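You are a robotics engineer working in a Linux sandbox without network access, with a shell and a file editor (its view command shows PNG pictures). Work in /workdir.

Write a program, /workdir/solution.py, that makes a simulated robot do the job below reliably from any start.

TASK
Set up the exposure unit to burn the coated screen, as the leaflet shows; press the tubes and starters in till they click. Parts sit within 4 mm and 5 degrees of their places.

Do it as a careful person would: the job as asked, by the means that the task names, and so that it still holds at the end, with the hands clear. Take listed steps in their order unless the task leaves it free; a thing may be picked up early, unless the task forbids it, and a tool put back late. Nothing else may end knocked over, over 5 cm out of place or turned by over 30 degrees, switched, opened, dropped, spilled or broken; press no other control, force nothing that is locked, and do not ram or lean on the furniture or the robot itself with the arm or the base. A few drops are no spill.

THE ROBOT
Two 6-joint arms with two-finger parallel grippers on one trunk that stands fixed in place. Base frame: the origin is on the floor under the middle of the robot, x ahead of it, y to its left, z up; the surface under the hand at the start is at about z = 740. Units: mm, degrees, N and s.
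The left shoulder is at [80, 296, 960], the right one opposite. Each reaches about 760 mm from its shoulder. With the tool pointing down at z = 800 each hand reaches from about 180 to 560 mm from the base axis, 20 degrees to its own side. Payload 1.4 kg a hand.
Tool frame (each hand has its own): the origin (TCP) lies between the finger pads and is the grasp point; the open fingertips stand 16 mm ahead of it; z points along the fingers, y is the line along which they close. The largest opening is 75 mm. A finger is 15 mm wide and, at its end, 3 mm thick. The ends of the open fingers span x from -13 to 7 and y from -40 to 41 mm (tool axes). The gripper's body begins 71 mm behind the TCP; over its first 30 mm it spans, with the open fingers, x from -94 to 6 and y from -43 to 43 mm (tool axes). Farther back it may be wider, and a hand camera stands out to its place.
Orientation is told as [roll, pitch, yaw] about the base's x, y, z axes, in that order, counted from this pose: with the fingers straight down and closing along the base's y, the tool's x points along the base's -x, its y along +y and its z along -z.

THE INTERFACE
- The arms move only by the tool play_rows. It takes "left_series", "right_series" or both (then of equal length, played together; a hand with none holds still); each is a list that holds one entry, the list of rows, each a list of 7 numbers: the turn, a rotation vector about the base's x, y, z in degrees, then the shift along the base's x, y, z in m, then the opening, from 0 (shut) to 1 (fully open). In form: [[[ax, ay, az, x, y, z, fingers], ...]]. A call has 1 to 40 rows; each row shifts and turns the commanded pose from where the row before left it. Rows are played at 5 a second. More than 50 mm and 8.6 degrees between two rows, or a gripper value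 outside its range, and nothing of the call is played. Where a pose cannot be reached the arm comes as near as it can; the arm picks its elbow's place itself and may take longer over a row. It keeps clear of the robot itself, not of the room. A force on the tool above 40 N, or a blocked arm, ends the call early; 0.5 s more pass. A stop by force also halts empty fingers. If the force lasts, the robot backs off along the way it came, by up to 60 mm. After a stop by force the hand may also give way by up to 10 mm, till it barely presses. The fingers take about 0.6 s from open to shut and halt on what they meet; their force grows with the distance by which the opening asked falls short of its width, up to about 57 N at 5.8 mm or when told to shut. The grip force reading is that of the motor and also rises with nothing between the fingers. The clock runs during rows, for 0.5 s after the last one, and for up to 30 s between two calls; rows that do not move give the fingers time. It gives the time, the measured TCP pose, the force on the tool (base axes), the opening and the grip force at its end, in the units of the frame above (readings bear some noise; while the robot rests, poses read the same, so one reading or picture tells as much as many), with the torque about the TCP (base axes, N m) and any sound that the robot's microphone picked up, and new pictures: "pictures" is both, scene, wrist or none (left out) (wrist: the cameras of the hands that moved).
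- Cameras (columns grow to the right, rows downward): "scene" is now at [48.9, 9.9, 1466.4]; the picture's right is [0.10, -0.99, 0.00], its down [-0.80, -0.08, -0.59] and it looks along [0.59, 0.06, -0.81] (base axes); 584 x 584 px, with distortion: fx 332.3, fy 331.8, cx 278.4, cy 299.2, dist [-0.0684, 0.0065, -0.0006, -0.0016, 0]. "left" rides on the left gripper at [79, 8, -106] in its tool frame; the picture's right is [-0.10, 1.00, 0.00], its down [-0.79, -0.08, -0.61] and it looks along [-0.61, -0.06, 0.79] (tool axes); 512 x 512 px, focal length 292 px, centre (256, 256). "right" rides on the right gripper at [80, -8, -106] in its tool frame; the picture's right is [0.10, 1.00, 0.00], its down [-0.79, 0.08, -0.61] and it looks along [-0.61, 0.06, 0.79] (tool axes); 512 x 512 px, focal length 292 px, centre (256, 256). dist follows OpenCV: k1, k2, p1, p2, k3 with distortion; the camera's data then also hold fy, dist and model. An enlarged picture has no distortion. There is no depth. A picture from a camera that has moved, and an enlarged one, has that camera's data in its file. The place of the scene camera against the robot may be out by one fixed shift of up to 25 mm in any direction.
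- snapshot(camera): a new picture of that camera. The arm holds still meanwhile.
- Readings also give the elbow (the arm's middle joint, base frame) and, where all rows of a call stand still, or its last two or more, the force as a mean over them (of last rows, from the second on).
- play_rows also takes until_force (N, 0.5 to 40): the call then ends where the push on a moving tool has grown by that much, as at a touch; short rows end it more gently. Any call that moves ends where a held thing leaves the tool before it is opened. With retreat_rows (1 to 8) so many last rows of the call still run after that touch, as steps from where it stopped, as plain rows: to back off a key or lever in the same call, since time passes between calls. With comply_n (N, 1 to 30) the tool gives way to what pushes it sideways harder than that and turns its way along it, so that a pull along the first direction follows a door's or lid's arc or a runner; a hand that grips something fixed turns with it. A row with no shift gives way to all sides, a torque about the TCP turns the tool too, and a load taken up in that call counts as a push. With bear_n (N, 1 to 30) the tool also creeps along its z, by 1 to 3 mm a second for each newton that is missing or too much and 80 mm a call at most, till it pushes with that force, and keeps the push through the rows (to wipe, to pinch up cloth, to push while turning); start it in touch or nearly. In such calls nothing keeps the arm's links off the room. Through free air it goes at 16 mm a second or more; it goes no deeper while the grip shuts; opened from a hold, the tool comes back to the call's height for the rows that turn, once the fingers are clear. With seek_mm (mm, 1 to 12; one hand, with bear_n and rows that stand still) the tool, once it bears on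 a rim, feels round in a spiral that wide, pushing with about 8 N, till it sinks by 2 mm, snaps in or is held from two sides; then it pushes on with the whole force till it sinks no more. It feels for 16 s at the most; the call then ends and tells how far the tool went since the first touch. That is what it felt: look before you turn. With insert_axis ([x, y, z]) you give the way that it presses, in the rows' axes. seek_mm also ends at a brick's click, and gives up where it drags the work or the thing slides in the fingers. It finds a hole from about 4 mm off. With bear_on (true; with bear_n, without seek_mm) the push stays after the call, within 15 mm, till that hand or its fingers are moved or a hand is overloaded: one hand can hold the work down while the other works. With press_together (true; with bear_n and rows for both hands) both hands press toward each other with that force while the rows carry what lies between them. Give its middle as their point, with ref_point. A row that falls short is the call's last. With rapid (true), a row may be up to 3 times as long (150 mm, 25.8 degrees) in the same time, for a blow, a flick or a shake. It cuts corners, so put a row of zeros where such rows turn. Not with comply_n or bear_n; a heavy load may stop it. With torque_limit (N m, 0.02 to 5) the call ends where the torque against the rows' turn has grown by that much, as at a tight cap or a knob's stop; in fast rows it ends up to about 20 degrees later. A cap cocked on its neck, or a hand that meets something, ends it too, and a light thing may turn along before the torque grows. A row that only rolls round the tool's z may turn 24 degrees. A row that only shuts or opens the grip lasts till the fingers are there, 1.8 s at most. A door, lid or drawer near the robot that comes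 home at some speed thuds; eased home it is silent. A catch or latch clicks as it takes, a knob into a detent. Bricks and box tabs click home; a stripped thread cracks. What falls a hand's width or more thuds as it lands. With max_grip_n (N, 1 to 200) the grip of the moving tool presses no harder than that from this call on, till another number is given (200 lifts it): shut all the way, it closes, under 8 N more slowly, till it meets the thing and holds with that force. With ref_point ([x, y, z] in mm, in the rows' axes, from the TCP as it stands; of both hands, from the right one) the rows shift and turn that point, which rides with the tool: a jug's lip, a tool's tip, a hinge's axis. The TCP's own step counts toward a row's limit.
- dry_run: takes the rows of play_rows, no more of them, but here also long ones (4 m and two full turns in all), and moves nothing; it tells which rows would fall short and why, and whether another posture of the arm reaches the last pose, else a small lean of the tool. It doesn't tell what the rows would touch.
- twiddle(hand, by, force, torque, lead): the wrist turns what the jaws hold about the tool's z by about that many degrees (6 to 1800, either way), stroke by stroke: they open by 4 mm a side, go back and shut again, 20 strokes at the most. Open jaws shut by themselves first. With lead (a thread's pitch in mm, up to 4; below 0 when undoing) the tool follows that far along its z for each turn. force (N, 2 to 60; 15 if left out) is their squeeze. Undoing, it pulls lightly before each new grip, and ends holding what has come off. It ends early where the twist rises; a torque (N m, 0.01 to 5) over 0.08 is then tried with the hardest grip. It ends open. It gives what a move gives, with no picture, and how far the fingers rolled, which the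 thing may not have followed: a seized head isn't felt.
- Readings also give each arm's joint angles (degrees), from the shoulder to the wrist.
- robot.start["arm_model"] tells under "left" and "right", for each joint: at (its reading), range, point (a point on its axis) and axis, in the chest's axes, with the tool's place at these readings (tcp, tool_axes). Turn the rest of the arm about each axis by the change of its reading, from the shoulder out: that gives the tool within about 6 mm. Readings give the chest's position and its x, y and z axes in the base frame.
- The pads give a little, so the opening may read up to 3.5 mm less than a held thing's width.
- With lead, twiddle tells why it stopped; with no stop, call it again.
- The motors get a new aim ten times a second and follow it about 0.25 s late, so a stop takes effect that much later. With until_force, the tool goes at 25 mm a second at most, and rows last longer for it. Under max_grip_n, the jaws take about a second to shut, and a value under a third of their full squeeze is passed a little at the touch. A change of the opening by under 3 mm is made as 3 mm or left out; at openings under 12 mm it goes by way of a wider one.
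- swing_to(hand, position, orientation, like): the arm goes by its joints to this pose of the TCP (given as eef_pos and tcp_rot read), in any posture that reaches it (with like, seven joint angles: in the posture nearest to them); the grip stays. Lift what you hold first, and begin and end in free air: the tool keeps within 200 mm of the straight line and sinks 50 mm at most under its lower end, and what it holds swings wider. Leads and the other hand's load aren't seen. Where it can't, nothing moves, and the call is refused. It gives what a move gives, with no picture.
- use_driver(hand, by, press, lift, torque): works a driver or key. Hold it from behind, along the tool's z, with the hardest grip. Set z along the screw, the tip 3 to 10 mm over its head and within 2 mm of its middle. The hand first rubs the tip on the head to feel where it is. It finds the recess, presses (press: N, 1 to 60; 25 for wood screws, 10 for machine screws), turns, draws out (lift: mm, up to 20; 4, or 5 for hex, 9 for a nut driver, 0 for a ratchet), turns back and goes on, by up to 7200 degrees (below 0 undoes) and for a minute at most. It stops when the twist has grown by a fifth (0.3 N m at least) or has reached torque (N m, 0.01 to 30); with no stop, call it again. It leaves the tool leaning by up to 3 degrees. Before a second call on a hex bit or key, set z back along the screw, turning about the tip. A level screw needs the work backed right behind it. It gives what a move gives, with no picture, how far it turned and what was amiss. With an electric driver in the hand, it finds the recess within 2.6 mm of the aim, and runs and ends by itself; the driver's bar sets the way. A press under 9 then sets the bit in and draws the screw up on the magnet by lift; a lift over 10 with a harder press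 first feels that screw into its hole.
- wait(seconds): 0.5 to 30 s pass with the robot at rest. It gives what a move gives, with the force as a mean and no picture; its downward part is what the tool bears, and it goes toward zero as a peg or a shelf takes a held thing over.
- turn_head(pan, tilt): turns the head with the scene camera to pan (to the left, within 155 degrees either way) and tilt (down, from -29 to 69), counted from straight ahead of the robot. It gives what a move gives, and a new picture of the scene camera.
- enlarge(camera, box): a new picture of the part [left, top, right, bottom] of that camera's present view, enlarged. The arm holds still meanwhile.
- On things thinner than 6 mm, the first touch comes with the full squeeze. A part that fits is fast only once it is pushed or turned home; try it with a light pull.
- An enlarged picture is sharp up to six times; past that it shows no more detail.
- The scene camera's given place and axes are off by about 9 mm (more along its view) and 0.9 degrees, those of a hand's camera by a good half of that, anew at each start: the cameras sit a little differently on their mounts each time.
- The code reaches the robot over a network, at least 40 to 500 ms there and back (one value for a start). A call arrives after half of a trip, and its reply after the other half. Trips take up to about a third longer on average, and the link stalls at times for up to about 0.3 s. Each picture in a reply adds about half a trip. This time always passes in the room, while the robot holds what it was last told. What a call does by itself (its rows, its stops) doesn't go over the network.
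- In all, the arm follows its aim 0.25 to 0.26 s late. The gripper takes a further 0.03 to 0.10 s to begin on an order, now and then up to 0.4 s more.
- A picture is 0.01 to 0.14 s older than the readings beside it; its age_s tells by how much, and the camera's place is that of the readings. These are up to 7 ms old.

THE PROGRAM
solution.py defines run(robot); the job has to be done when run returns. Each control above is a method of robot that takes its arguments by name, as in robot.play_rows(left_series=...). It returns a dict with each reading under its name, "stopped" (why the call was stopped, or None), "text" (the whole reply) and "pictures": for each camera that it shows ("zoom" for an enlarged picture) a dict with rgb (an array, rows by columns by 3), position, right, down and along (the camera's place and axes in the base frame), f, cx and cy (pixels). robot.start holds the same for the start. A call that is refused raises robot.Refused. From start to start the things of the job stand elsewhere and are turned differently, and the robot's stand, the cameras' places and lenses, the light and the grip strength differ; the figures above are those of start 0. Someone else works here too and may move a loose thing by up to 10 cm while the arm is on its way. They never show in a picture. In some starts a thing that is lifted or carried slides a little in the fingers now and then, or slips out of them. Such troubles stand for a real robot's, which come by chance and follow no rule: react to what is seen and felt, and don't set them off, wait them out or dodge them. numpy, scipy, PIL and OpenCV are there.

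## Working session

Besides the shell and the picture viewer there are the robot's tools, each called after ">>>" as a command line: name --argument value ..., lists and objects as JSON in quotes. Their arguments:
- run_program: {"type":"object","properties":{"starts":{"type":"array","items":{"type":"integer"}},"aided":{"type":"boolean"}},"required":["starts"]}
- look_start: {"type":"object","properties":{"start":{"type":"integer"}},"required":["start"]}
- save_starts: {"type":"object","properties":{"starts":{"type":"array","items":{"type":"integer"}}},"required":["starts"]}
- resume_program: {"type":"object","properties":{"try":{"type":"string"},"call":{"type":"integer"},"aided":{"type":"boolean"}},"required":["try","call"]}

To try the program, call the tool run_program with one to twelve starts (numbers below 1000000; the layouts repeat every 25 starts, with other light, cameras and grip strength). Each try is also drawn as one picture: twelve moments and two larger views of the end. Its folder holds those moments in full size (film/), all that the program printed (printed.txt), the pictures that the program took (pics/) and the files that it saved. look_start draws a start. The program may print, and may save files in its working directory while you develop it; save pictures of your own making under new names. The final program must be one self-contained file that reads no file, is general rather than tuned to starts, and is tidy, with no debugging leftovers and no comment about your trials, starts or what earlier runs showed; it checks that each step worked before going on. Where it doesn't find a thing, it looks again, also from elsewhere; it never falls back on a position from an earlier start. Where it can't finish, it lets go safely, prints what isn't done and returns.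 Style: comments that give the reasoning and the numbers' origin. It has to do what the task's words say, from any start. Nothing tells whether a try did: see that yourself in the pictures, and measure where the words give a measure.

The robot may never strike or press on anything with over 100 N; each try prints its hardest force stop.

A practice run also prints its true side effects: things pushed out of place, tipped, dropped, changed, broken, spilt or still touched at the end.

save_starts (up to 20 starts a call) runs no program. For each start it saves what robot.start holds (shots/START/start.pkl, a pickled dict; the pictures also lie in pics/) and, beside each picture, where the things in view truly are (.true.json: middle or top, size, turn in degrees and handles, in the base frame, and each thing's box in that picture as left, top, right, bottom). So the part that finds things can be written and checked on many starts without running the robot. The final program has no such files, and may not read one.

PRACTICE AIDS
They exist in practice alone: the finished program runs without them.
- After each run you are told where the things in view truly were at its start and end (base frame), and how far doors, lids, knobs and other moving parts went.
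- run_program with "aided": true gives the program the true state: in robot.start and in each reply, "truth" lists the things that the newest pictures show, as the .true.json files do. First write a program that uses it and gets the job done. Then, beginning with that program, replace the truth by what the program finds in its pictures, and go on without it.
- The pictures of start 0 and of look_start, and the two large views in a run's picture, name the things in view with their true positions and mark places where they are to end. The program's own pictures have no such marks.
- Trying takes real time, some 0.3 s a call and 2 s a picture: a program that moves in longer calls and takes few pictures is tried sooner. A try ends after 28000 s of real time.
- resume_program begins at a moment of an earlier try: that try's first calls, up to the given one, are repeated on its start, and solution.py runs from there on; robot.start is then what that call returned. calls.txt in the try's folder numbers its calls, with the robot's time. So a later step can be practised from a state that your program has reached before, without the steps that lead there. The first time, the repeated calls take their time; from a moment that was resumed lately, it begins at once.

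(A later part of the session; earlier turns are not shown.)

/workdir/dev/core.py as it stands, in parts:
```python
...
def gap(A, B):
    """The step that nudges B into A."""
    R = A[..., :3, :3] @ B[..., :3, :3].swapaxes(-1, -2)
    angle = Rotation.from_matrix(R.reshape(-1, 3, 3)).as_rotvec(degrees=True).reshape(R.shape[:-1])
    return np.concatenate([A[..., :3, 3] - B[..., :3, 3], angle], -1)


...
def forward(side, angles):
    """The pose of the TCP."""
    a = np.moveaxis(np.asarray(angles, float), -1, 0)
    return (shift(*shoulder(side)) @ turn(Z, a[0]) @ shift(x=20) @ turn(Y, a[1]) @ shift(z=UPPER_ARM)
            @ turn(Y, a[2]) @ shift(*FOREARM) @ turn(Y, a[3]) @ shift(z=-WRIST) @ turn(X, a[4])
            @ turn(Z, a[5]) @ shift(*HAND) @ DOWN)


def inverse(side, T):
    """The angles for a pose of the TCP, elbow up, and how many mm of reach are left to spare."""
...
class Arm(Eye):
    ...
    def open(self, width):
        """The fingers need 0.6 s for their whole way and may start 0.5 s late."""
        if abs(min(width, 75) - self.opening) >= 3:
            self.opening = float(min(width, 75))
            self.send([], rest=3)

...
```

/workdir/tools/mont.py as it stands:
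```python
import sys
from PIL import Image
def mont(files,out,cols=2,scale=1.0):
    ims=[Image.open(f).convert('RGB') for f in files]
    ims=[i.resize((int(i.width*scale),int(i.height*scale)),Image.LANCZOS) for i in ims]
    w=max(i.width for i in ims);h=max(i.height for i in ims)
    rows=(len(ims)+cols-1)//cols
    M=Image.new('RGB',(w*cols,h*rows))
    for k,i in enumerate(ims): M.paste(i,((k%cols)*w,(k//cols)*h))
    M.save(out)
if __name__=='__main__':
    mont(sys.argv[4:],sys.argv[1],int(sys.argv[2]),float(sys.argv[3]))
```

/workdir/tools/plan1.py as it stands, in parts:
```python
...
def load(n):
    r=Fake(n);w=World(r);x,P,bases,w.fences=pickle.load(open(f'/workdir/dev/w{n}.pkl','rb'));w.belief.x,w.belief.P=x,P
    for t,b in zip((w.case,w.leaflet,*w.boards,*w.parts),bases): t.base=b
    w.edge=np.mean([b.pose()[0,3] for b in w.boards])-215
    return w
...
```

>>> run_program --starts '[8]'

```text
start 8: the program ran to its end; ended at 358 s after 233 calls; force stops 0; side effects: none; picture: runs/014_start8/film.png
truly, at the start (base frame, mm): exposure case middle [416.0, 87.0, 772.0], turned -123.0 degrees; glass plate middle [525.0, 468.0, 764.0], turned 167.0 degrees; film positive middle [499.0, -160.0, 755.0], turned -90.0 degrees; coated screen middle [300.0, 560.0, 759.0], turned 43.0 degrees; pressure pad middle [552.0, -286.0, 772.0], turned -3.0 degrees; steel weight middle [265.0, 431.0, 767.0], turned 5.0 degrees; steel weight middle [298.0, 353.0, 767.0], turned -158.0 degrees; lamp tube middle [279.0, -170.0, 761.0], turned -90.0 degrees; lamp starter middle [452.0, -252.0, 759.0], turned 119.0 degrees; lamp tube middle [327.0, -239.0, 760.0], turned -90.0 degrees; lamp starter middle [321.0, -383.0, 759.0], turned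 -80.0 degrees; lamp tube middle [252.0, -260.0, 757.0], turned -89.0 degrees; lamp starter middle [426.0, -298.0, 759.0], turned 46.0 degrees; lamp board middle [420.0, -235.0, 750.0], turned -90.0 degrees; folded teal t-shirt middle [455.0, -629.0, 792.0], turned -90.0 degrees; folded teal t-shirt middle [462.0, -623.0, 771.0], turned -89.0 degrees
truly, at the end (base frame, mm): exposure case middle [416.0, 87.0, 772.0], turned -123.0 degrees; glass plate middle [418.0, 86.0, 811.0], turned -122.0 degrees; film positive middle [429.0, 80.0, 806.0], turned -122.0 degrees; coated screen middle [416.0, 88.0, 811.0], turned 57.0 degrees; pressure pad middle [418.0, 89.0, 826.0], turned 58.0 degrees; steel weight middle [398.0, 58.0, 845.0], turned 10.0 degrees; steel weight middle [437.0, 120.0, 845.0], turned -135.0 degrees; lamp tube middle [279.0, -170.0, 761.0], turned -90.0 degrees; lamp starter middle [452.0, -252.0, 759.0], turned 119.0 degrees; lamp tube middle [327.0, -239.0, 760.0], turned -90.0 degrees; lamp starter middle [321.0, -383.0, 759.0], turned -80.0 degrees; lamp tube middle [252.0, -260.0, 757.0], turned -89.0 degrees; lamp starter middle [426.0, -298.0, 759.0], turned 46.0 degrees
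```

View /workdir/runs/014_start8/film.png

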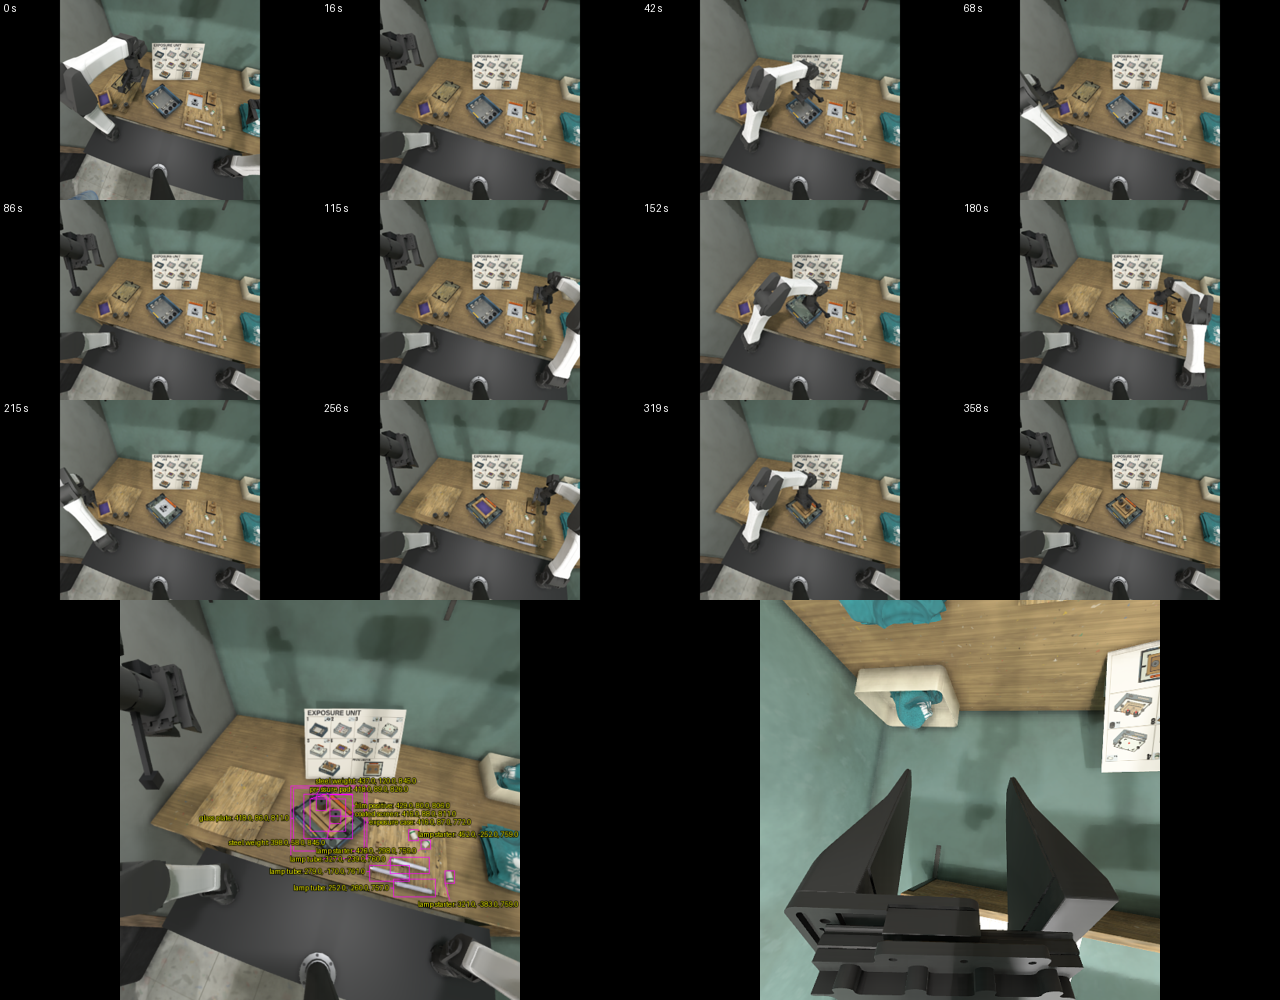

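```bash
cd /workdir; grep -n CHECKP runs/014_start8/log.txt | tr '\n' ' '; sed -n '1,/CHECKPOINT/p' runs/014_start8/log.txt | grep look | cut -c1-170
```

```text
66:CHECKPOINT 61 126:CHECKPOINT 90 189:CHECKPOINT 119 252:CHECKPOINT 148 315:CHECKPOINT 177 378:CHECKPOINT 206 437:CHECKPOINT 232   look1 left case True sc [0.71] n 1327 innov [14.6 14.9 -1.5  1.3  0.2 -5. ] moved [12.  11.8 -0.   0.  -0.  -0.2]
  look2 left case True sc [0.78] n 1664 innov [-7.4  0.3  0.1 -0.9  1.1  0.1] moved [-3.6  2.   0.  -0.   0.   0.3]
  look3 right case True sc [0.8] n 1614 innov [-4.2 10.   5.5  2.3  1.6 -4.6] moved [-0.3  2.  -0.   0.   0.  -0.2]
  look4 right case True sc [0.78] n 1482 innov [-1.5  2.2  1.6  1.   0.7 -0.1] moved [-0.2  0.1 -0.   0.   0.  -0.1]
  look5 left screen True sc [0.81] n 637 innov [3.5 1.7 0.5 0.5 0.1 0. ] moved [ 1.9  0.5  0.4  0.5  0.1 -0. ]
  look6 left glass True sc [0.86] n 1078 innov [ 1.4  0.4 -0.2  0.5  0.3 -0.1] moved [ 1.   0.3 -0.2  0.5  0.3 -0.1]
  look7 left weight True sc [0.87] n 295 innov [-3.2  0.8  0.9  0.5  0.5 -5.3] moved [-2.5  0.7  0.5  0.4  0.5 -5.2]
  look8 left weight True sc [0.86] n 295 innov [-1.5  0.2  0.1  0.2  0.4 -7.3] moved [-1.3  0.1  0.   0.2  0.4 -7.3]
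  look9 right film True sc [0.9] n 468 innov [-0.7  0.5  0.8 -0.  -0.1  0. ] moved [-0.6  0.5  0.7 -0.  -0.1 -0. ]
  look10 right tube True sc [0.88] n 285 innov [-2.8 -1.2  2.9  1.1 -0.   0.6] moved [-2.3 -0.7  2.5  1.1 -0.   0.5]
  look11 right tube True sc [0.9] n 245 innov [-1.6 -0.5  1.6 -0.4 -0.4 -0.2] moved [-1.3 -0.4  1.4 -0.3 -0.2 -0.2]
  look12 right starter True sc [0.85] n 330 innov [ 0.  -0.5  1.4  2.9  1.5  0.8] moved [-0.  -0.4  1.2  2.9  1.5  0.8]
  look13 right tube True sc [0.9] n 239 innov [ 0.3 -2.4 -1.8 -0.7 -0.7 -0.4] moved [ 0.2 -1.9 -1.8 -0.6 -0.3 -0.3]
  look14 right pad True sc [0.72] n 631 innov [-0.6 -0.4  2.4 -1.1  0.1 -0.6] moved [-0.5 -0.2  2.2 -1.   0.1 -0.5]
  look15 right starter True sc [0.89] n 336 innov [ 0.8 -0.6  1.3 11.2 -9.9  0. ] moved [ 0.6 -0.5  1.2 10.5 -9.3 -0. ]
  look16 right starter True sc [0.86] n 346 innov [-0.3 -1.   0.2  9.1  3.  -0.3] moved [-0.3 -0.8  0.1  8.9  2.9 -0.3]
```

```bash
cd /workdir && sed -n '67,190p' runs/014_start8/log.txt | sed 's/  */ /g' | cut -c1-150
```

```text
>> bring 6 c61 23:16:03
>> pick glass Leg(left 2.5 last=True lean 0) c61 23:16:03
 l c62 t126 n 0 at [ 301.3 386.8 1203.6] lag [-0.4 -0.4 0.2 -0. 0.2 -0. ] F [-0. 0. 0.] w 19.4 {'rest': 3}
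 r c63 t130 n 18 at [ 302.9 -389.6 1201.7] lag [-1.3 1.3 1.7 -0.2 0.1 0.2] F [-1. -0. -2.] w 74.9 
 l c64 t135 n 22 at [435.7 484.4 829.8] lag [-1.8 1.4 -2.7 0.1 0.5 -0.2] F [0. 0. 1.] w 19.4 
 look17 left glass True sc [0.83, 0.83] n 769 innov [-0.9 3.7 -0.4 0.4 0.2 0.2] moved [-0.4 1.4 -0. 0.2 0.1 -0.1]
 l c66 t137 n 1 at [434.1 489.7 797.6] lag [-2.5 1.3 -2.9 0.3 0.4 0. ] F [-4. -1. 1.] w 19.4 
 miss [-0.7 -0.4 -0.2 0.1 -0.1 0.2]
 look18 left glass True sc [0.81] n 654 innov [ 0.2 0.4 -0.3 -0. 0. 0. ] moved [ 0.2 0.1 -0.1 0. 0. -0. ]
 l c68 t138 n 1 at [433.3 490.4 787.2] lag [-2.4 0.5 -2.9 0.1 0.6 0.2] F [-0. 0. 0.] w 19.4 
 miss [ 0.2 -0.8 0. -0.2 0.1 0.2]
 l c69 t139 n 1 at [432.7 490.3 779.6] lag [-1.7 -0.2 -2.3 -0. 0.4 0.2] F [ 0. -0. 1.] w 19.4 
 miss [ 0.7 -0.8 0.7 -0.1 -0.1 -0. ]
 l c70 t140 n 1 at [432.9 490.3 775.8] lag [-1.3 -0.9 -2.8 -0.2 0.4 0.1] F [3. 1. 1.] w 19.4 
 miss [ 0.4 -0.8 -0.5 -0.2 -0. -0.1]
 l c71 t142 n 0 at [432.6 489.7 775.1] lag [-1. -0.3 -2.1 -0. 0.2 0.2] F [2. 1. 1.] w 9.7 {'rest': 6, 'max_grip_n': 57}
 l c72 t143 n 1 at [422.3 484.8 809. ] lag [ 9.2 5. 13.7 0.9 -2.6 0.2] F [-9. -3. -4.] w 9.7 
 miss [10.8 4.8 16.3 0.9 -3. -0. ]
 look19 left glass True sc [0.86, 0.86] n 604 innov [0.5 1.5 1.6 0.2 0.1 0.2] moved [0.4 1.4 1.4 0.2 0.1 0.2]
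<< pick True
>> place glass Leg(left 2.5 last=True lean 0) case c73 23:16:18
 l c74 t149 n 26 at [370.3 11.1 874.6] lag [ 5.3 1.3 7.5 0.1 -1.8 0. ] F [ 2. -1. -3.] w 9.7 
 look20 left case True sc [0.69, 0.68] n 942 innov [-1.1 -0.2 0.4 -0. -0.1 -0.1] moved [-0.2 -0. 0. -0. 0. -0. ]
 look20 left glass True sc [0.92, 0.92] n 605 innov [ 0.7 -1.2 -1.6 0.1 -0.2 -0.1] moved [ 0.4 -0.6 -0.7 0. -0.1 -0.1]
 l c76 t152 n 1 at [366.1 9.8 847.5] lag [ 4.3 -1. 6.7 -0.1 -1.5 -0.2] F [ 4. -3. -3.] w 9.7 
 miss [-1. -2.3 -0.9 -0.2 0.4 -0.3]
 look21 left case True sc [0.72] n 914 innov [-0.4 -0.9 0.6 0. -0.1 -0.1] moved [-0. -0.1 0. -0. 0. -0. ]
 look21 left glass True sc [0.9] n 606 innov [-0. -0.4 -0.5 0. -0.1 -0.1] moved [-0. -0.1 -0.2 0. -0. -0. ]
>> lower left . 9 c77 23:16:29
 l c78 t153 n 1 at [364. 8.2 838.5] lag [ 5. -2. 7.3 -0.4 -1.8 -0.2] F [-6. 4. -3.] w 9.7 
 miss [ 0.7 -1. 0.7 -0.3 -0.3 0.1]
 l c79 t154 n 1 at [365.4 6.1 833.2] lag [ 4.2 -0.9 7.2 -0.3 -1.6 -0.1] F [ 0. 1. -3.] w 9.7 
 miss [-0.7 1.2 -0.2 0.1 0.3 0. ]
 l c80 t155 n 1 at [363.7 7.4 831.4] lag [ 5.2 -1. 7.9 -0. -1.8 -0.2] F [-3. 1. -4.] w 9.7 
 miss [ 1. -0.1 0.7 0.3 -0.3 -0.1]
 l c81 t155 n 1 at [363.9 7.6 830.5] lag [ 6.1 -1.3 9.5 0.1 -2. -0.3] F [-4. 3. -4.] w 9.7 
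 miss [ 0.8 -0.3 1.6 0.1 -0.2 -0.1]
 l c82 t156 n 1 at [364.2 8.1 832.2] lag [ 6.6 -2.1 9.3 0.1 -2.1 -0.2] F [-6. 5. -3.] w 9.7 
 miss [ 0.5 -0.8 -0.1 -0. -0.2 0.1]
 l c83 t157 n 1 at [365. 6.5 833.6] lag [ 6.3 -1.3 7.8 0.2 -2.2 0.1] F [-1. 1. -2.] w 9.7 
 miss [-0.2 0.8 -1.6 0.1 -0. 0.3]
 l c84 t158 n 1 at [365. 6.2 827.4] lag [ 6. -0.2 5.5 0.4 -1.9 0.1] F [-3. 3. -2.] w 9.7 
 miss [-0.3 1.2 -2.4 0.2 0.3 0. ]
 l c85 t159 n 1 at [365.3 7.5 825.5] lag [ 5.7 -1.4 3.4 0.4 -1.9 -0.1] F [ 1. -2. -1.] w 9.7 
 miss [-0.6 -0.1 -4.5 0.2 0.3 -0.2]
 l c86 t160 n 1 at [364.4 6.2 821.6] lag [ 6.6 -0.1 3.3 0.4 -1.9 0.2] F [ 6. -4. -3.] w 9.7 
 miss [ 0.3 1.2 -4.6 0.2 0.3 0. ]
<< lower 1.6
>> release left Leg(left 2.5 last=True lean 0) . case c86 23:16:36
 l c87 t161 n 0 at [367.6 7.3 822. ] lag [ 3.4 -1.2 2.9 -0.2 -1.1 0.1] F [ 1. -1. -1.] w 19.8 {'rest': 3}
 l c88 t162 n 1 at [372.9 7.4 850.3] lag [ 1. -1.6 4.4 -0.2 -0.7 -0.2] F [-2. 0. -1.] w 19.8 
 miss [-5.2 -0.2 -3.5 -0.4 1.4 -0.3]
 l c89 t163 n 1 at [373.2 6.3 875.5] lag [ 0.1 -0.7 4.2 -0.1 -0.7 -0.2] F [-2. 2. -1.] w 19.8 
 miss [-0.8 1. -0.3 0.1 0. 0. ]
<< release None
 look22 left case True sc [0.64, 0.64] n 1071 innov [-1.3 -0.8 -0.1 -0. 0.1 -0.1] moved [-0. -0. -0. 0. 0. -0.]
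 look22 left glass True sc [0.72, 0.72] n 638 innov [ 0.3 -0.6 0.4 -0.1 0.1 0.1] moved [ 0.3 -0.5 0.3 -0.1 0.1 0.1]
<< place 1.0
<< bring None
CHECKPOINT 90
>> bring 7 c90 23:16:40
>> pick film Leg(right 5.0 last=True lean 20) c90 23:16:40
 r c91 t166 n 0 at [ 302.8 -389.9 1202.8] lag [-1.2 1.6 0.6 -0.1 0.3 0.3] F [-0. 0. 1.] w 24.1 {'rest': 3}
 l c92 t171 n 21 at [ 303.5 387.5 1206.3] lag [-2.1 -0.3 1.5 0. -0. -0.4] F [ 0. -1. -1.] w 19.8 
 r c93 t177 n 26 at [ 549.9 -191.6 824.2] lag [ 0.9 2.9 -2.6 0.3 0. 0.5] F [-6. -1. -0.] w 24.1 
 look23 right film True sc [0.86, 0.86] n 451 innov [ 0.3 1.1 0.3 -0.1 -0.1 0.1] moved [ 0.1 0.5 0. -0. -0. 0.1]
 r c95 t178 n 1 at [ 555. -184. 794.4] lag [-1.8 2.9 -4.3 0.1 0.7 0.4] F [2. 0. 1.] w 24.1 
 miss [-2.7 -0.2 -1.7 -0.2 0.6 -0.2]
 look24 right film True sc [0.81] n 524 innov [ 0.5 -0.2 0.4 -0. -0.2 -0. ] moved [ 0.3 -0. -0. 0. -0.1 -0. ]
 r c97 t179 n 1 at [ 551.8 -182.4 782.1] lag [-1. 2.8 -3. 0. 0.4 0.2] F [ 3. -0. 0.] w 24.1 
 miss [ 0.8 -0.1 1.2 -0.1 -0.2 -0.2]
 r c98 t180 n 1 at [ 553.1 -180.4 776.7] lag [-1.5 1.9 -3.4 -0.2 0.5 -0.1] F [-3. -0. 1.] w 24.1 
 miss [-0.5 -1. -0.3 -0.2 0.1 -0.3]
 r c99 t181 n 1 at [ 552.3 -180.5 772. ] lag [-1.2 1.9 -3.9 -0.4 0.5 0.1] F [ 5. 0. -0.] w 24.1 
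 miss [ 0.3 0. -0.5 -0.2 -0. 0.2]
 r c100 t183 n 0 at [ 551.8 -180.8 771.9] lag [-0.7 2.2 -3.8 -0.3 0.3 0. ] F [-2. -1. 1.] w 13.3 {'rest': 6, 'max_grip_n': 25}
 r c101 t185 n 1 at [ 548.5 -181.5 813.7] lag [ 1.8 2.6 4.9 -0.1 -0.3 0. ] F [-7. -1. -2.] w 13.3 
 miss [ 3.3 0.7 8.1 0.2 -0.7 0.1]
 look25 right film True sc [0.75, 0.75] n 422 innov [-0.6 -0. 0.1 -0. -0.1 0.1] moved [-0.5 -0. 0.1 -0. -0.1 0.1]
<< pick True
>> place film Leg(right 5.0 last=True lean 20) glass c102 23:16:54
 r c103 t189 n 15 at [460.9 34.9 879.4] lag [ 1.4 2.9 -1.1 0.1 -0.4 -0.3] F [-3. -3. -1.] w 13.3 
 look26 right case True sc [0.57, 0.58] n 795 innov [-0.4 1. 0.4 -0. 0. -0. ] moved [-0. 0.1 0. 0. 0. 0. ]
 look26 right glass True sc [0.77, 0.77] n 446 innov [ 0.3 0.4 0.1 0.1 -0.4 0. ] moved [ 0.2 0.2 -0.1 0. -0.2 0. ]
 look26 right film True sc [0.78, 0.79] n 384 innov [-0. 0.1 -0.2 0. 0.2 -0.1] moved [-0. 0. -0.1 0. 0.1 -0.1]
 r c105 t191 n 1 at [459.9 35.5 859.5] lag [ 1.6 3.5 1.9 0.4 -0.6 0. ] F [3. 2. 0.] w 13.3 
 miss [ 0.2 0.6 2.9 0.3 -0.2 0.4]
 look27 right case True sc [0.57] n 807 innov [-0.2 0.3 0.2 -0.1 -0. -0.1] moved [0. 0. 0. 0. 0. 0.]
 look27 right glass True sc [0.85] n 381 innov [ 0.1 0.1 0.1 0. -0.2 0. ] moved [ 0. 0. 0. 0. -0.1 0. ]
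 look27 right film True sc [0.79] n 366 innov [ 0. 0.1 -0.5 0. 0.2 -0. ] moved [ 0. 0. -0.2 0. 0.1 0. ]
>> lower right . 20.5 c106 23:17:02
 r c107 t192 n 1 at [460.7 36.3 853. ] lag [ 0.8 3.6 3.8 0.3 -0.6 0.2] F [ 3. 3. -0.] w 13.3 
 miss [-0.8 0. 1.9 -0.1 0.1 0.2]
 r c108 t193 n 1 at [460.3 36.4 848.4] lag [ 0.4 3.6 4.3 0.2 -0.5 0.4] F [ 5. 3. -1.] w 13.3 
 miss [-0.4 -0.1 0.5 -0.1 0.1 0.2]
 r c109 t194 n 1 at [459.3 36.1 848.8] lag [ 1.1 3.8 3.3 0.4 -0.6 0.4] F [-1. -0. -2.] w 13.3 
 miss [ 0.6 0.2 -1. 0.2 -0.1 0. ]
 r c110 t195 n 1 at [459.6 36.8 849.4] lag [ 1.4 3.3 1.8 0.5 -0.6 0.3] F [-2. -0. -0.] w 13.3 
 miss [ 0.3 -0.5 -1.6 0.1 0. -0.1]
 r c111 t196 n 1 at [460.1 37. 846.4] lag [ 1.2 2.6 3.2 0.3 -0.3 0.3] F [ 4. 3. -0.] w 13.3 
 miss [-0.1 -0.7 1.5 -0.3 0.3 0. ]
 r c112 t197 n 1 at [460.1 36.5 850.1] lag [ 1.1 2.4 1. 0.4 -0.2 0.1] F [-4. -2. -1.] w 13.3 
 miss [-0.1 -0.2 -2.3 0.1 0.1 -0.3]
 r c113 t198 n 1 at [460.6 35.2 843.4] lag [ 0.5 3.5 -1.6 0.3 -0.1 0.1] F [-8. -5. -1.] w 13.3 
 miss [-0.6 1. -2.6 -0.1 0. -0. ]
 r c114 t199 n 1 at [460.2 37.2 835.2] lag [ 0.9 1.5 -3.2 0.2 -0. -0.1] F [7. 5. 0.] w 13.3 
 miss [-0.2 -1. -4.1 -0.2 0.1 -0.2]
 r c115 t200 n 1 at [461.5 36.4 825.1] lag [-0.4 2.2 -2.9 0.2 -0. -0. ] F [-2. -2. 2.] w 13.3 
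 miss [-1.5 -0.3 -3.8 -0.2 0.1 -0.1]
<< lower 0.8
>> release right Leg(right 5.0 last=True lean 20) . glass c115 23:17:09
 r c116 t201 n 0 at [460.7 37.4 825.5] lag [ 0.4 1.2 -3.3 0.2 0. -0.1] F [-2. -1. 0.] w 24.1 {'rest': 3}
 r c117 t202 n 1 at [458.6 34.1 847.1] lag [ 0.7 2. 4. 0.2 -0.3 0.2] F [ 2. 1. -1.] w 24.1 
 miss [-0.3 -0.5 3. -0.1 -0.1 0.1]
 r c118 t203 n 1 at [454.8 30.5 870.6] lag [ 2.2 1.9 5.1 0.3 -0.4 0.2] F [ 1. 0. -1.] w 24.1 
 miss [ 1.4 -0.2 1.1 0.1 -0.1 0. ]
<< release None
 look28 right case True sc [0.57, 0.57] n 973 innov [ 1.5 -0.4 -0.7 0.2 -0.4 -0.3] moved [-0. -0.1 -0. 0. -0. -0. ]
 look28 right glass True sc [0.77, 0.78] n 856 innov [ 0.4 -0.7 1.2 -0. 0.4 0.1] moved [ 0.1 -0.1 0.3 0. 0.1 0. ]
 look28 right film True sc [0.84, 0.84] n 390 innov [0.6 0.7 0.5 0.2 0.2 0.2] moved [0.5 0.7 0.5 0.2 0.2 0.2]
<< place 1.1
<< bring None
CHECKPOINT 119
>> bring 8 c119 23:17:13
```

```bash
cd /workdir && cd runs/014_start8/ov && python /workdir/tools/mont.py /workdir/v/a.png 4 0.7 0{17..28}.jpg
```

```text
(no output)
```

View /workdir/v/a.png

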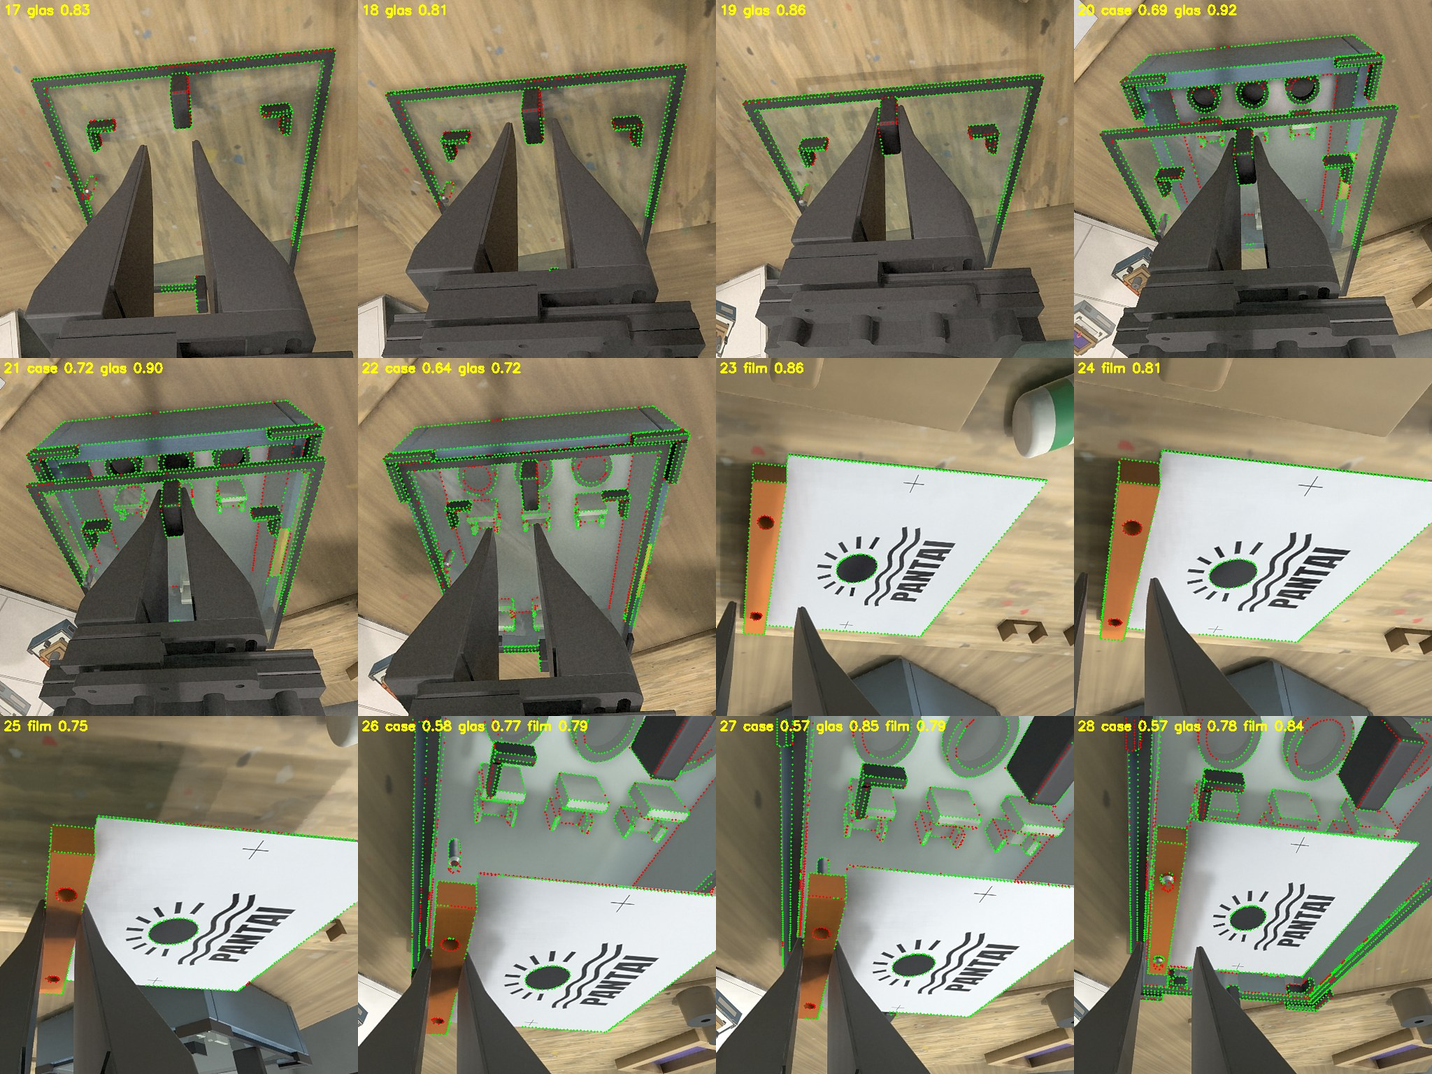

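```bash
cd /workdir && sed -n '190,440p' runs/014_start8/log.txt | sed 's/  */ /g' | grep -v "^ [lr] c" | cut -c1-130 | awk '/miss/{printf "%s", $0; next}{print ""; printf "%s", $0}' | grep -v "^>> release\|<< release\|bring\|CHECK\|<< pick" | cut -c1-260
```

```text
>> pick screen Leg(left 1.4 last=True lean 0) c119 23:17:13
 look29 left screen True sc [0.93, 0.93] n 725 innov [-1.3 1.9 0.6 -0. 0.5 0.1] moved [-0.3 1. 0.3 -0. 0.3 0.1] miss [ 0.1 0.6 -0. -0.1 0. 0.2]
 look30 left screen True sc [0.91] n 687 innov [ 0.4 0.4 0.4 0. 0.1 -0. ] moved [ 0.2 0.2 0.2 0. -0. -0. ] miss [ 1. 0.2 0.6 0.2 -0. -0. ] miss [ 0.3 1. 1.3 0.5 -0.3 -0. ] miss [-0.6 -3.3 -1.4 -0.7 0.1 -0.2] miss [ 0.9 -1.5 5.5 0.1 -0.6 -0.1]
 look31 left screen True sc [0.87, 0.87] n 534 innov [-0. 1.2 -0.2 0.1 0. 0. ] moved [-0. 1.1 -0.2 0.1 0. 0. ]
>> place screen Leg(left 1.4 last=True lean 0) glass c131 23:17:26
 look32 left case True sc [0.54, 0.54] n 466 innov [-1.7 -1.2 -1.1 -0. 0.1 -0.2] moved [-0.1 -0.1 0. 0. 0. 0. ]
 look32 left glass True sc [0.77, 0.77] n 395 innov [-0. 0.7 0.1 0.4 0.7 0. ] moved [-0. 0.2 -0.1 0. 0. 0. ]
 look32 left screen True sc [0.87, 0.87] n 536 innov [-0.7 -0. 0.1 -0.1 -0.2 0.1] moved [-0.3 -0. 0.1 -0.1 -0.1 0. ] miss [-1.2 -0.4 -0. -0.2 0.2 -0.3]
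 look33 left case True sc [0.56] n 514 innov [ 0. -0.3 0.1 0.1 0. 0. ] moved [ 0. -0. -0. -0. 0. -0.]
 look33 left glass True sc [0.71] n 358 innov [ 0. 0.5 -0. 0.1 0.1 0.1] moved [-0. 0.1 -0.1 0. 0. 0. ]
 look33 left screen True sc [0.85] n 521 innov [-0.9 -0.1 0.3 -0. -0.1 -0.1] moved [-0.3 -0. 0.1 -0. -0. -0. ]
>> lower left . 10 c135 23:17:36 miss [ 0.5 0.7 -0.3 -0.2 -0.1 0.2] miss [0.4 0.2 0. 0.3 0.3 0.1] miss [ 1.2 -0.7 1.8 -0. -0.5 -0. ] miss [ 1. 1.6 0.4 -0. -0.3 0.3] miss [-0.8 -0.1 0.3 -0. -0.1 -0.2] miss [-0.9 0.1 0.7 0. -0.1 -0.2] miss [ 0.6 0.9 -1.3 0.2 0.3
<< lower 4.6
 look34 left case True sc [0.65, 0.65] n 627 innov [-0.7 -0. -0.7 -0. 0.2 0.1] moved [-0. -0. -0. -0. 0. 0.]
 look34 left glass True sc [0.74, 0.74] n 595 innov [ 0.1 0.3 0. 0. -0. -0.1] moved [ 0. 0.1 -0. 0. -0. -0. ]
 look34 left screen True sc [0.86, 0.86] n 612 innov [-0.7 -0.2 0.2 -0. -0.3 0.1] moved [-0.7 -0.2 0.1 -0. -0.3 0.1]
<< place 0.9
>> pick pad Leg(right 2.8 last=True lean 20) c148 23:17:46
 look35 right pad True sc [0.68, 0.67] n 661 innov [ 0.3 2.5 0.9 -0.1 -0.2 0.1] moved [ 0.1 1.1 0.5 -0.1 -0.1 0.1] miss [-0.1 0.8 -0.2 0. -0.2 0.2]
 look36 right pad True sc [0.64] n 666 innov [ 0. 0.6 0.3 -0.1 -0.1 0.1] moved [ 0. 0.2 0.1 0. -0. 0. ] miss [-0.5 -0.2 -0.2 -0.1 0.1 0. ] miss [ 0.7 -1. -0.7 -0. 0.1 0.1] miss [ 2. 0.1 2.6 0. -0.6 -0.2] miss [ 3.2 -0.2 10.5 0.1 -0.9 -0. ]
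 look37 right pad True sc [0.62, 0.61] n 561 innov [ 0.9 0.4 1.1 0.4 -0.8 0.2] moved [ 0.9 0.4 1. 0.3 -0.7 0.2]
>> place pad Leg(right 2.8 last=True lean 20) screen c160 23:17:58
 look38 right case True sc [0.83, 0.84] n 223 innov [-0.9 0.9 0.7 0.1 0. 0. ] moved [0. 0. 0. 0. 0. 0.]
 look38 right screen True sc [0.93, 0.93] n 89 innov [-0.3 -0.1 0.1 -0.5 -0.4 -0.1] moved [-0.1 0. 0.1 -0. -0. -0. ]
 look38 right pad True sc [0.73, 0.74] n 360 innov [-0.8 -0.1 -1.6 -0.7 -0.2 -0.1] moved [-0.2 -0. -0.5 -0.1 -0.1 -0. ] miss [ 2.4 1.1 8.4 0.8 -0.6 -0.2]
 look39 right case True sc [0.8] n 234 innov [-0.9 0.8 0.4 0.1 0. 0.1] moved [-0. 0. 0. 0. 0. 0.]
 look39 right screen True sc [0.84] n 213 innov [-0.3 0.2 0.5 0.1 -0. 0. ] moved [-0.1 0. 0.2 0. -0. 0. ]
 look39 right pad True sc [0.63] n 308 innov [ 0.6 -0.2 0. 0.1 0.2 0.1] moved [ 0.2 -0. 0. 0. 0.1 0. ]
>> lower right . 18.4 c164 23:18:05 miss [-0.5 -1.8 -1.9 -0.1 0.1 -0.3] miss [ 0.3 -0.7 -1.4 -0.2 0.1 -0.2] miss [ 0.4 0.9 1.8 -0. -0.2 -0.1] miss [ 0.6 -0.8 -1.4 -0.2 0.1 0.2] miss [-1.5 0.6 -3.1 -0.1 0.1 0.3] miss [-0.1 -0.8 -1.8 -0.1 -0. -0.1] miss [ 0.4 0.
<< lower 1.2
 look40 right case True sc [0.66, 0.66] n 271 innov [-0.6 0.2 0.4 0.1 -0.1 -0. ] moved [ 0. 0. -0. 0. 0. 0.]
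 look40 right screen True sc [0.81, 0.81] n 193 innov [ 0.6 1.1 0.2 -0.1 0.2 -0.2] moved [ 0. 0.1 0.1 0. 0.1 -0. ]
 look40 right pad True sc [0.7, 0.71] n 209 innov [ 1.7 1.3 -2.1 -1.2 0.8 -0.2] moved [ 1. 1.2 -0.7 -0.5 1.1 0.1]
<< place 2.9
>> pick weight Leg(left 1.0 last=True lean 6) c177 23:18:15
 look41 left weight True sc [0.87, 0.87] n 309 innov [-0.1 -0.7 0. -0. 0.3 -3.5] moved [-0. -0.3 0. -0. 0.1 -0.2] miss [-0.5 -0.3 0.1 -0.1 0.2 0.1]
 look42 left weight True sc [0.86] n 307 innov [ 0.3 0.2 -0.1 -0.1 0.1 -0.2] moved [ 0.1 0. 0. -0. 0. -0.1] miss [ 0.8 -0.2 0.5 0.1 -0.1 -0. ] miss [ 0.1 -0.2 0.8 0.1 -0.1 0.1] miss [-0.3 -0.5 -0.5 0.1 -0.1 0.1] miss [ 0.9 0.5 6.6 0.1 -0.1 -0.1]
 look43 left weight True sc [0.88, 0.88] n 276 innov [-0.3 0.2 -0.2 -0. 0.1 0.7] moved [-0.3 0.2 -0.2 -0. 0.1 0.5]
>> place weight Leg(left 1.0 last=True lean 6) pad c189 23:18:27
 look44 left case True sc [0.68, 0.69] n 753 innov [-1.7 -0.6 0.2 -0.2 0.3 0. ] moved [-0. -0. 0. -0. 0. -0.]
 look44 left pad True sc [0.47, 0.63] n 181 innov [ 1.4 1.4 3.2 0.4 -0.7 -0.1] moved [ 1.4 1.4 3. 0.4 -0.7 -0.1]
 look44 left weight True sc [0.95, 0.95] n 126 innov [-0.2 -0.3 -0.2 -0.2 -0.1 0.3] moved [-0.1 -0.1 -0.1 -0. -0. 0. ] miss [ 0.4 -0.6 0.8 -0.2 -0.2 -0.1]
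 look45 left case True sc [0.71] n 766 innov [-0.4 -1.4 0. -0.1 -0. -0.1] moved [ 0. -0. -0. -0. 0. -0.]
 look45 left pad True sc [0.58] n 175 innov [ 0. 0.1 -0.7 0.4 -0.3 -0.1] moved [ 0. 0.1 -0.4 0.2 -0.1 -0. ]
 look45 left weight True sc [0.91] n 119 innov [ 0.3 0.1 0.1 -0.2 0. 0. ] moved [ 0.1 0. 0. -0. 0. 0. ]
>> lower left . 16.3 c193 23:18:35 miss [ 0.4 0.3 -1.6 0.1 -0.1 -0.1] miss [-0.2 0.1 0.5 0.2 0.2 -0.2] miss [ 1.1 0.1 1.6 -0.1 -0.4 0.1] miss [ 0.2 0.1 1.9 -0. -0.2 0.1] miss [-0. -0.7 1.3 -0. -0.3 0. ] miss [ 0.7 1.1 0.7 -0. -0.2 0.1] miss [-1.1 1.2 -2.7 -0. 
<< lower 3.5
 look46 left case True sc [0.67, 0.67] n 870 innov [ 0.1 0.7 -0. -0.1 0.1 0.1] moved [ 0. 0. 0. -0. 0. 0.]
 look46 left pad True sc [0.41, 0.58] n 216 innov [ 0.5 0.2 -1. -0.4 -0.5 0. ] moved [ 0.5 0.2 -0.9 -0.4 -0.5 0. ]
 look46 left weight True sc [0.94, 0.94] n 109 innov [ 0.5 -0.6 -0.1 0. 0.1 0.1] moved [ 0.5 -0.6 -0.1 0.1 0.1 0.1]
<< place 0.7
>> pick weight Leg(left 1.0 last=True lean 5) c206 23:18:46
 look47 left weight True sc [0.91, 0.91] n 300 innov [-0.3 -0.3 -0.1 -0. 0.1 -3.1] moved [-0.1 -0.1 -0.1 -0. 0.1 -0.3] miss [-1.4 -2.2 -2. -0.2 0.6 -0.3]
 look48 left weight True sc [0.89] n 308 innov [-0.3 0.1 -0. 0. 0.1 -0.3] moved [-0.1 0. -0.1 0. 0. -0.1] miss [ 0.4 -1.2 -0.9 -0.1 -0.3 0. ] miss [ 0.5 0.4 0.9 -0.1 -0.3 0.3] miss [-1. -0.6 -0.7 -0.4 0.4 -0.2] miss [ 1.6 0.7 6.8 0. -0.1 -0.1]
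 look49 left weight True sc [0.87, 0.87] n 252 innov [ 0.4 -0.8 0.2 -0.1 0.2 -0.7] moved [ 0.4 -0.8 0.1 -0.1 0.2 -0.6]
>> place weight Leg(left 1.0 last=True lean 5) pad c216 23:18:55
 look50 left case True sc [0.82, 0.81] n 322 innov [-1.1 -1.5 -0.1 -0.2 0.1 -0.1] moved [-0. -0.1 0. -0. -0. 0. ]
 look50 left pad True sc [0.78, 0.85] n 94 innov [-0.6 -0.7 -0.9 0.9 0.4 -0.1] moved [-0.6 -0.7 -0.8 0.8 0.4 -0.1]
 look50 left weight True sc [0.92, 0.92] n 84 innov [ 0.1 -0.3 -0.5 -0.2 -0.2 0.1] moved [ 0. -0.1 -0.1 0. -0. 0. ] miss [-0.9 -0.4 -1.8 0. 0.2 0.1]
 look51 left case True sc [0.79] n 324 innov [ 0.5 -0.3 0.2 0. 0. -0. ] moved [ 0. -0. -0. 0. -0. -0.]
 look51 left pad True sc [0.75] n 71 innov [ 0. -0.1 -0. -0.2 0.2 0.1] moved [ 0. -0.1 -0. -0.1 0.2 0.1]
 look51 left weight True sc [0.93] n 83 innov [-0. -0.2 -0.3 -0.1 -0.1 0. ] moved [-0. -0. -0.1 0. -0. 0. ]
>> lower left . 16.3 c220 23:19:02 miss [ 0.8 1.2 0.8 0. -0.4 -0.1] miss [-0. 0. -0.1 0.2 0. -0.2] miss [ 0.9 0.1 0.6 0.1 -0.2 -0.2] miss [ 0.9 0.1 0.1 -0.1 -0.2 0.1] miss [-0.1 0.3 0.4 -0. 0.1 -0. ] miss [-1.6 0.5 -3.6 0.1 0.4 0.1] miss [-0.3 0.6 -1.9 0. 0.2 
<< lower 0.2
 look52 left case True sc [0.74, 0.74] n 389 innov [ 0.2 0.6 -0. -0. 0. 0.2] moved [-0. 0. -0. -0. -0. 0.]
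 look52 left pad True sc [0.86, 0.84] n 104 innov [ 0.2 0.1 0.2 -0.2 -0.1 0. ] moved [ 0.1 0. 0.1 -0.1 -0.1 -0. ]
 look52 left weight True sc [0.87, 0.87] n 89 innov [-0.3 -0.2 0.2 -0.4 -0.6 -0.1] moved [-0.3 -0.1 0.1 -0.4 -0.5 -0. ]
<< place 0.3
```

```bash
cd /workdir && cat > tools/stiff.py <<'E'
import sys;sys.path.insert(0,'/workdir/dev')
from dbg import *
def jac(side,q):
    return gap(forward(side,q+.01*np.eye(6)),forward(side,q)).T/.01   # mm/deg, deg/deg
for f in sys.argv[1:]:
  D=pickle.load(open(f+'/data.pkl','rb'))
  for s in (1,-1):
    A,B=[],[]
    for side,cmd,rd,F,M,mean,held in D:
        if side!=s: continue
        q=inverse(side,rd)[0];dq=inverse(side,cmd)[0]-q;J=jac(side,q)
        tau=J[:3].T@F/1000*180/np.pi+J[3:].T@np.array(M)
        A.append(dq);B.append(tau)
    A,B=np.array(A),np.array(B)
    print(f,s,len(A),'Nm/rad',[(round(float(-(A[:,k]-A[:,k].mean())@B[:,k]/A[:,k].var()/len(A)*180/np.pi),1),round(float(np.corrcoef(A[:,k],B[:,k])[0,1]),2)) for k in range(6)],'sd dq',A.std(0),'mean',A.mean(0))
E
python tools/stiff.py runs/014_start8
```

```text
runs/014_start8 1 98 Nm/rad [(11.5, -0.11), (63.8, -0.75), (92.4, -0.49), (-10.6, 0.1), (9.1, -0.68), (9.8, -0.25)] sd dq [0.15 0.5  0.32 0.37 0.67 0.17] mean [-0.03 -0.2  -0.12 -0.14 -0.14 -0.02]
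runs/014_start8 -1 59 Nm/rad [(10.5, -0.11), (23.6, -0.18), (6.8, -0.04), (10.6, -0.06), (-0.8, 0.02), (2.0, -0.08)] sd dq [0.18 0.34 0.42 0.36 0.19 0.22] mean [ 0.13  0.18 -0.36 -0.   -0.01 -0.04]
```

```bash
cd /workdir && cd runs/014_start8/ov && python /workdir/tools/mont.py /workdir/v/a.png 3 0.95 014.jpg 035.jpg 037.jpg 040.jpg 044.jpg 046.jpg; sed -n '/lower left . 10/,/<< release/p;/lower left . 16.3 c193/,/<< release/p' ../log.txt | sed 's/  */ /g' | cut -c1-120
```

```text
>> lower left . 10 c135 23:17:36
 l c136 t234 n 1 at [373.6 113.2 845.2] lag [ 0.1 -2.7 -0.4 -0.8 -0.1 -0.1] F [ 1. 0. -0.] w 15.1 
 miss [ 0.5 0.7 -0.3 -0.2 -0.1 0.2]
 l c137 t235 n 1 at [373.6 113.7 838.8] lag [ 0.4 -2.5 -0.4 -0.5 0.2 -0. ] F [ 1. -0. -0.] w 15.1 
 miss [0.4 0.2 0. 0.3 0.3 0.1]
 l c138 t236 n 1 at [372.8 114.6 836.2] lag [ 1.6 -3.2 1.3 -0.6 -0.3 -0.1] F [-2. 0. 2.] w 15.1 
 miss [ 1.2 -0.7 1.8 -0. -0.5 -0. ]
 l c139 t237 n 1 at [373. 112.4 837.5] lag [ 2.6 -1.7 1.7 -0.6 -0.5 0.2] F [ 1. 0. -2.] w 15.1 
 miss [ 1. 1.6 0.4 -0. -0.3 0.3]
 l c140 t238 n 1 at [374.8 114. 837.6] lag [ 1.9 -1.8 2. -0.6 -0.7 -0.1] F [ 4. -2. -1.] w 15.1 
 miss [-0.8 -0.1 0.3 -0. -0.1 -0.2]
 l c141 t238 n 1 at [374.9 113.8 837.2] lag [ 1. -1.6 2.8 -0.6 -0.7 -0.3] F [ 6. -4. -1.] w 15.1 
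 miss [-0.9 0.1 0.7 0. -0.1 -0.2]
 l c142 t240 n 1 at [373.4 113.1 832.2] lag [ 1.6 -0.7 1.5 -0.4 -0.4 -0.1] F [ 5. -2. -0.] w 15.1 
 miss [ 0.6 0.9 -1.3 0.2 0.3 0.3]
 l c143 t240 n 1 at [374.9 113.3 830.8] lag [ 0. -0.9 -1.6 -0.2 -0.1 -0.1] F [-1. 0. -0.] w 15.1 
 miss [-0.9 0.7 -4.4 0.3 0.6 0.3]
 l c144 t241 n 1 at [375.2 112.9 829.5] lag [-0.3 -0.5 -4.7 -0.1 0.1 -0.1] F [-0. 1. 3.] w 15.1 
 miss [-1.2 1.1 -7.6 0.5 0.8 0.3]
<< lower 4.6
>> release left Leg(left 1.4 last=True lean 0) . glass c144 23:17:42
 l c145 t243 n 0 at [375.7 112.6 828.6] lag [-0.8 -0.2 -3.8 -0. 0.3 -0.1] F [-0. -0. 1.] w 26.3 {'rest': 3}
 l c146 t244 n 1 at [376.5 111.7 853.4] lag [ 0.2 -0.8 2.9 -0.3 -0.2 -0.1] F [ 0. -1. -2.] w 26.3 
 miss [-0.7 0.9 0.1 0.3 0.5 0.2]
 l c147 t245 n 1 at [376.6 112.4 878.4] lag [-0.1 -1.4 2.9 -0.3 -0.3 -0.1] F [-0. -0. -2.] w 26.3 
 miss [-0.2 -0.6 0. -0.1 -0.1 0. ]
<< release None
>> lower left . 16.3 c193 23:18:35
 l c194 t313 n 1 at [394.9 57.9 878.6] lag [ 0.5 -5.1 4.1 -1.6 -0.2 -0.1] F [ 1. 1. -1.] w 35.6 
 miss [ 0.4 0.3 -1.6 0.1 -0.1 -0.1]
 l c195 t314 n 1 at [395.5 58.2 870.4] lag [ 0.3 -5. 4.7 -1.4 -0.1 -0.3] F [-5. 2. -3.] w 35.6 
 miss [-0.2 0.1 0.5 0.2 0.2 -0.2]
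 l c196 t314 n 1 at [394.3 58.2 868.4] lag [ 1.3 -4.9 6.3 -1.4 -0.4 -0.2] F [-1. 1. -4.] w 35.6 
 miss [ 1.1 0.1 1.6 -0.1 -0.4 0.1]
 l c197 t315 n 1 at [395.2 58.2 868.1] lag [ 1.5 -4.8 8.1 -1.5 -0.6 -0.1] F [ 0. -0. -3.] w 35.6 
 miss [ 0.2 0.1 1.9 -0. -0.2 0.1]
 l c198 t316 n 1 at [395.4 59. 868.7] lag [ 1.4 -5.5 9.4 -1.5 -0.9 -0. ] F [-6. 4. -4.] w 35.6 
 miss [-0. -0.7 1.3 -0. -0.3 0. ]
 l c199 t317 n 1 at [394.7 57.3 869.3] lag [ 2.1 -4.5 10.1 -1.5 -1.1 0.1] F [ 0. -1. -3.] w 35.6 
 miss [ 0.7 1.1 0.7 -0. -0.2 0.1]
 l c200 t318 n 1 at [396.5 57.2 865.6] lag [ 1. -3.3 7.5 -1.5 -0.6 0.1] F [ 3. -1. -2.] w 35.6 
 miss [-1.1 1.2 -2.7 -0. 0.5 0.1]
 l c201 t319 n 1 at [395.7 58.3 859.6] lag [ 1.7 -4.3 5.8 -1.3 -0.5 0. ] F [ 2. -1. -2.] w 35.6 
 miss [-0.3 0.2 -4.4 0.2 0.5 -0. ]
 l c202 t320 n 1 at [395.4 57.5 854.1] lag [ 2. -3.4 3.7 -1.3 -0.4 0.1] F [ 3. -2. -2.] w 35.6 
 miss [-0. 1. -6.5 0.2 0.7 0. ]
<< lower 3.5
>> release left Leg(left 1.0 last=True lean 6) . pad c202 23:18:42
 l c203 t321 n 0 at [395.8 57.4 854.3] lag [ 1.6 -3.3 3.5 -1.1 -0.5 0.1] F [-2. 0. -1.] w 45.4 {'rest': 3}
 l c204 t322 n 1 at [398.7 56.1 885.3] lag [-0.2 -2.3 4. -0.7 -0.4 -0. ] F [ 1. 0. -1.] w 45.4 
 miss [-2.1 2.3 -6.2 0.8 0.6 -0.1]
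 l c205 t323 n 1 at [398.5 55.6 910.2] lag [ 0.3 -0.6 4.1 -0.7 -0.4 -0. ] F [-0. 1. -1.] w 45.4 
 miss [ 0.6 1.8 0. 0. -0. 0. ]
<< release None
```

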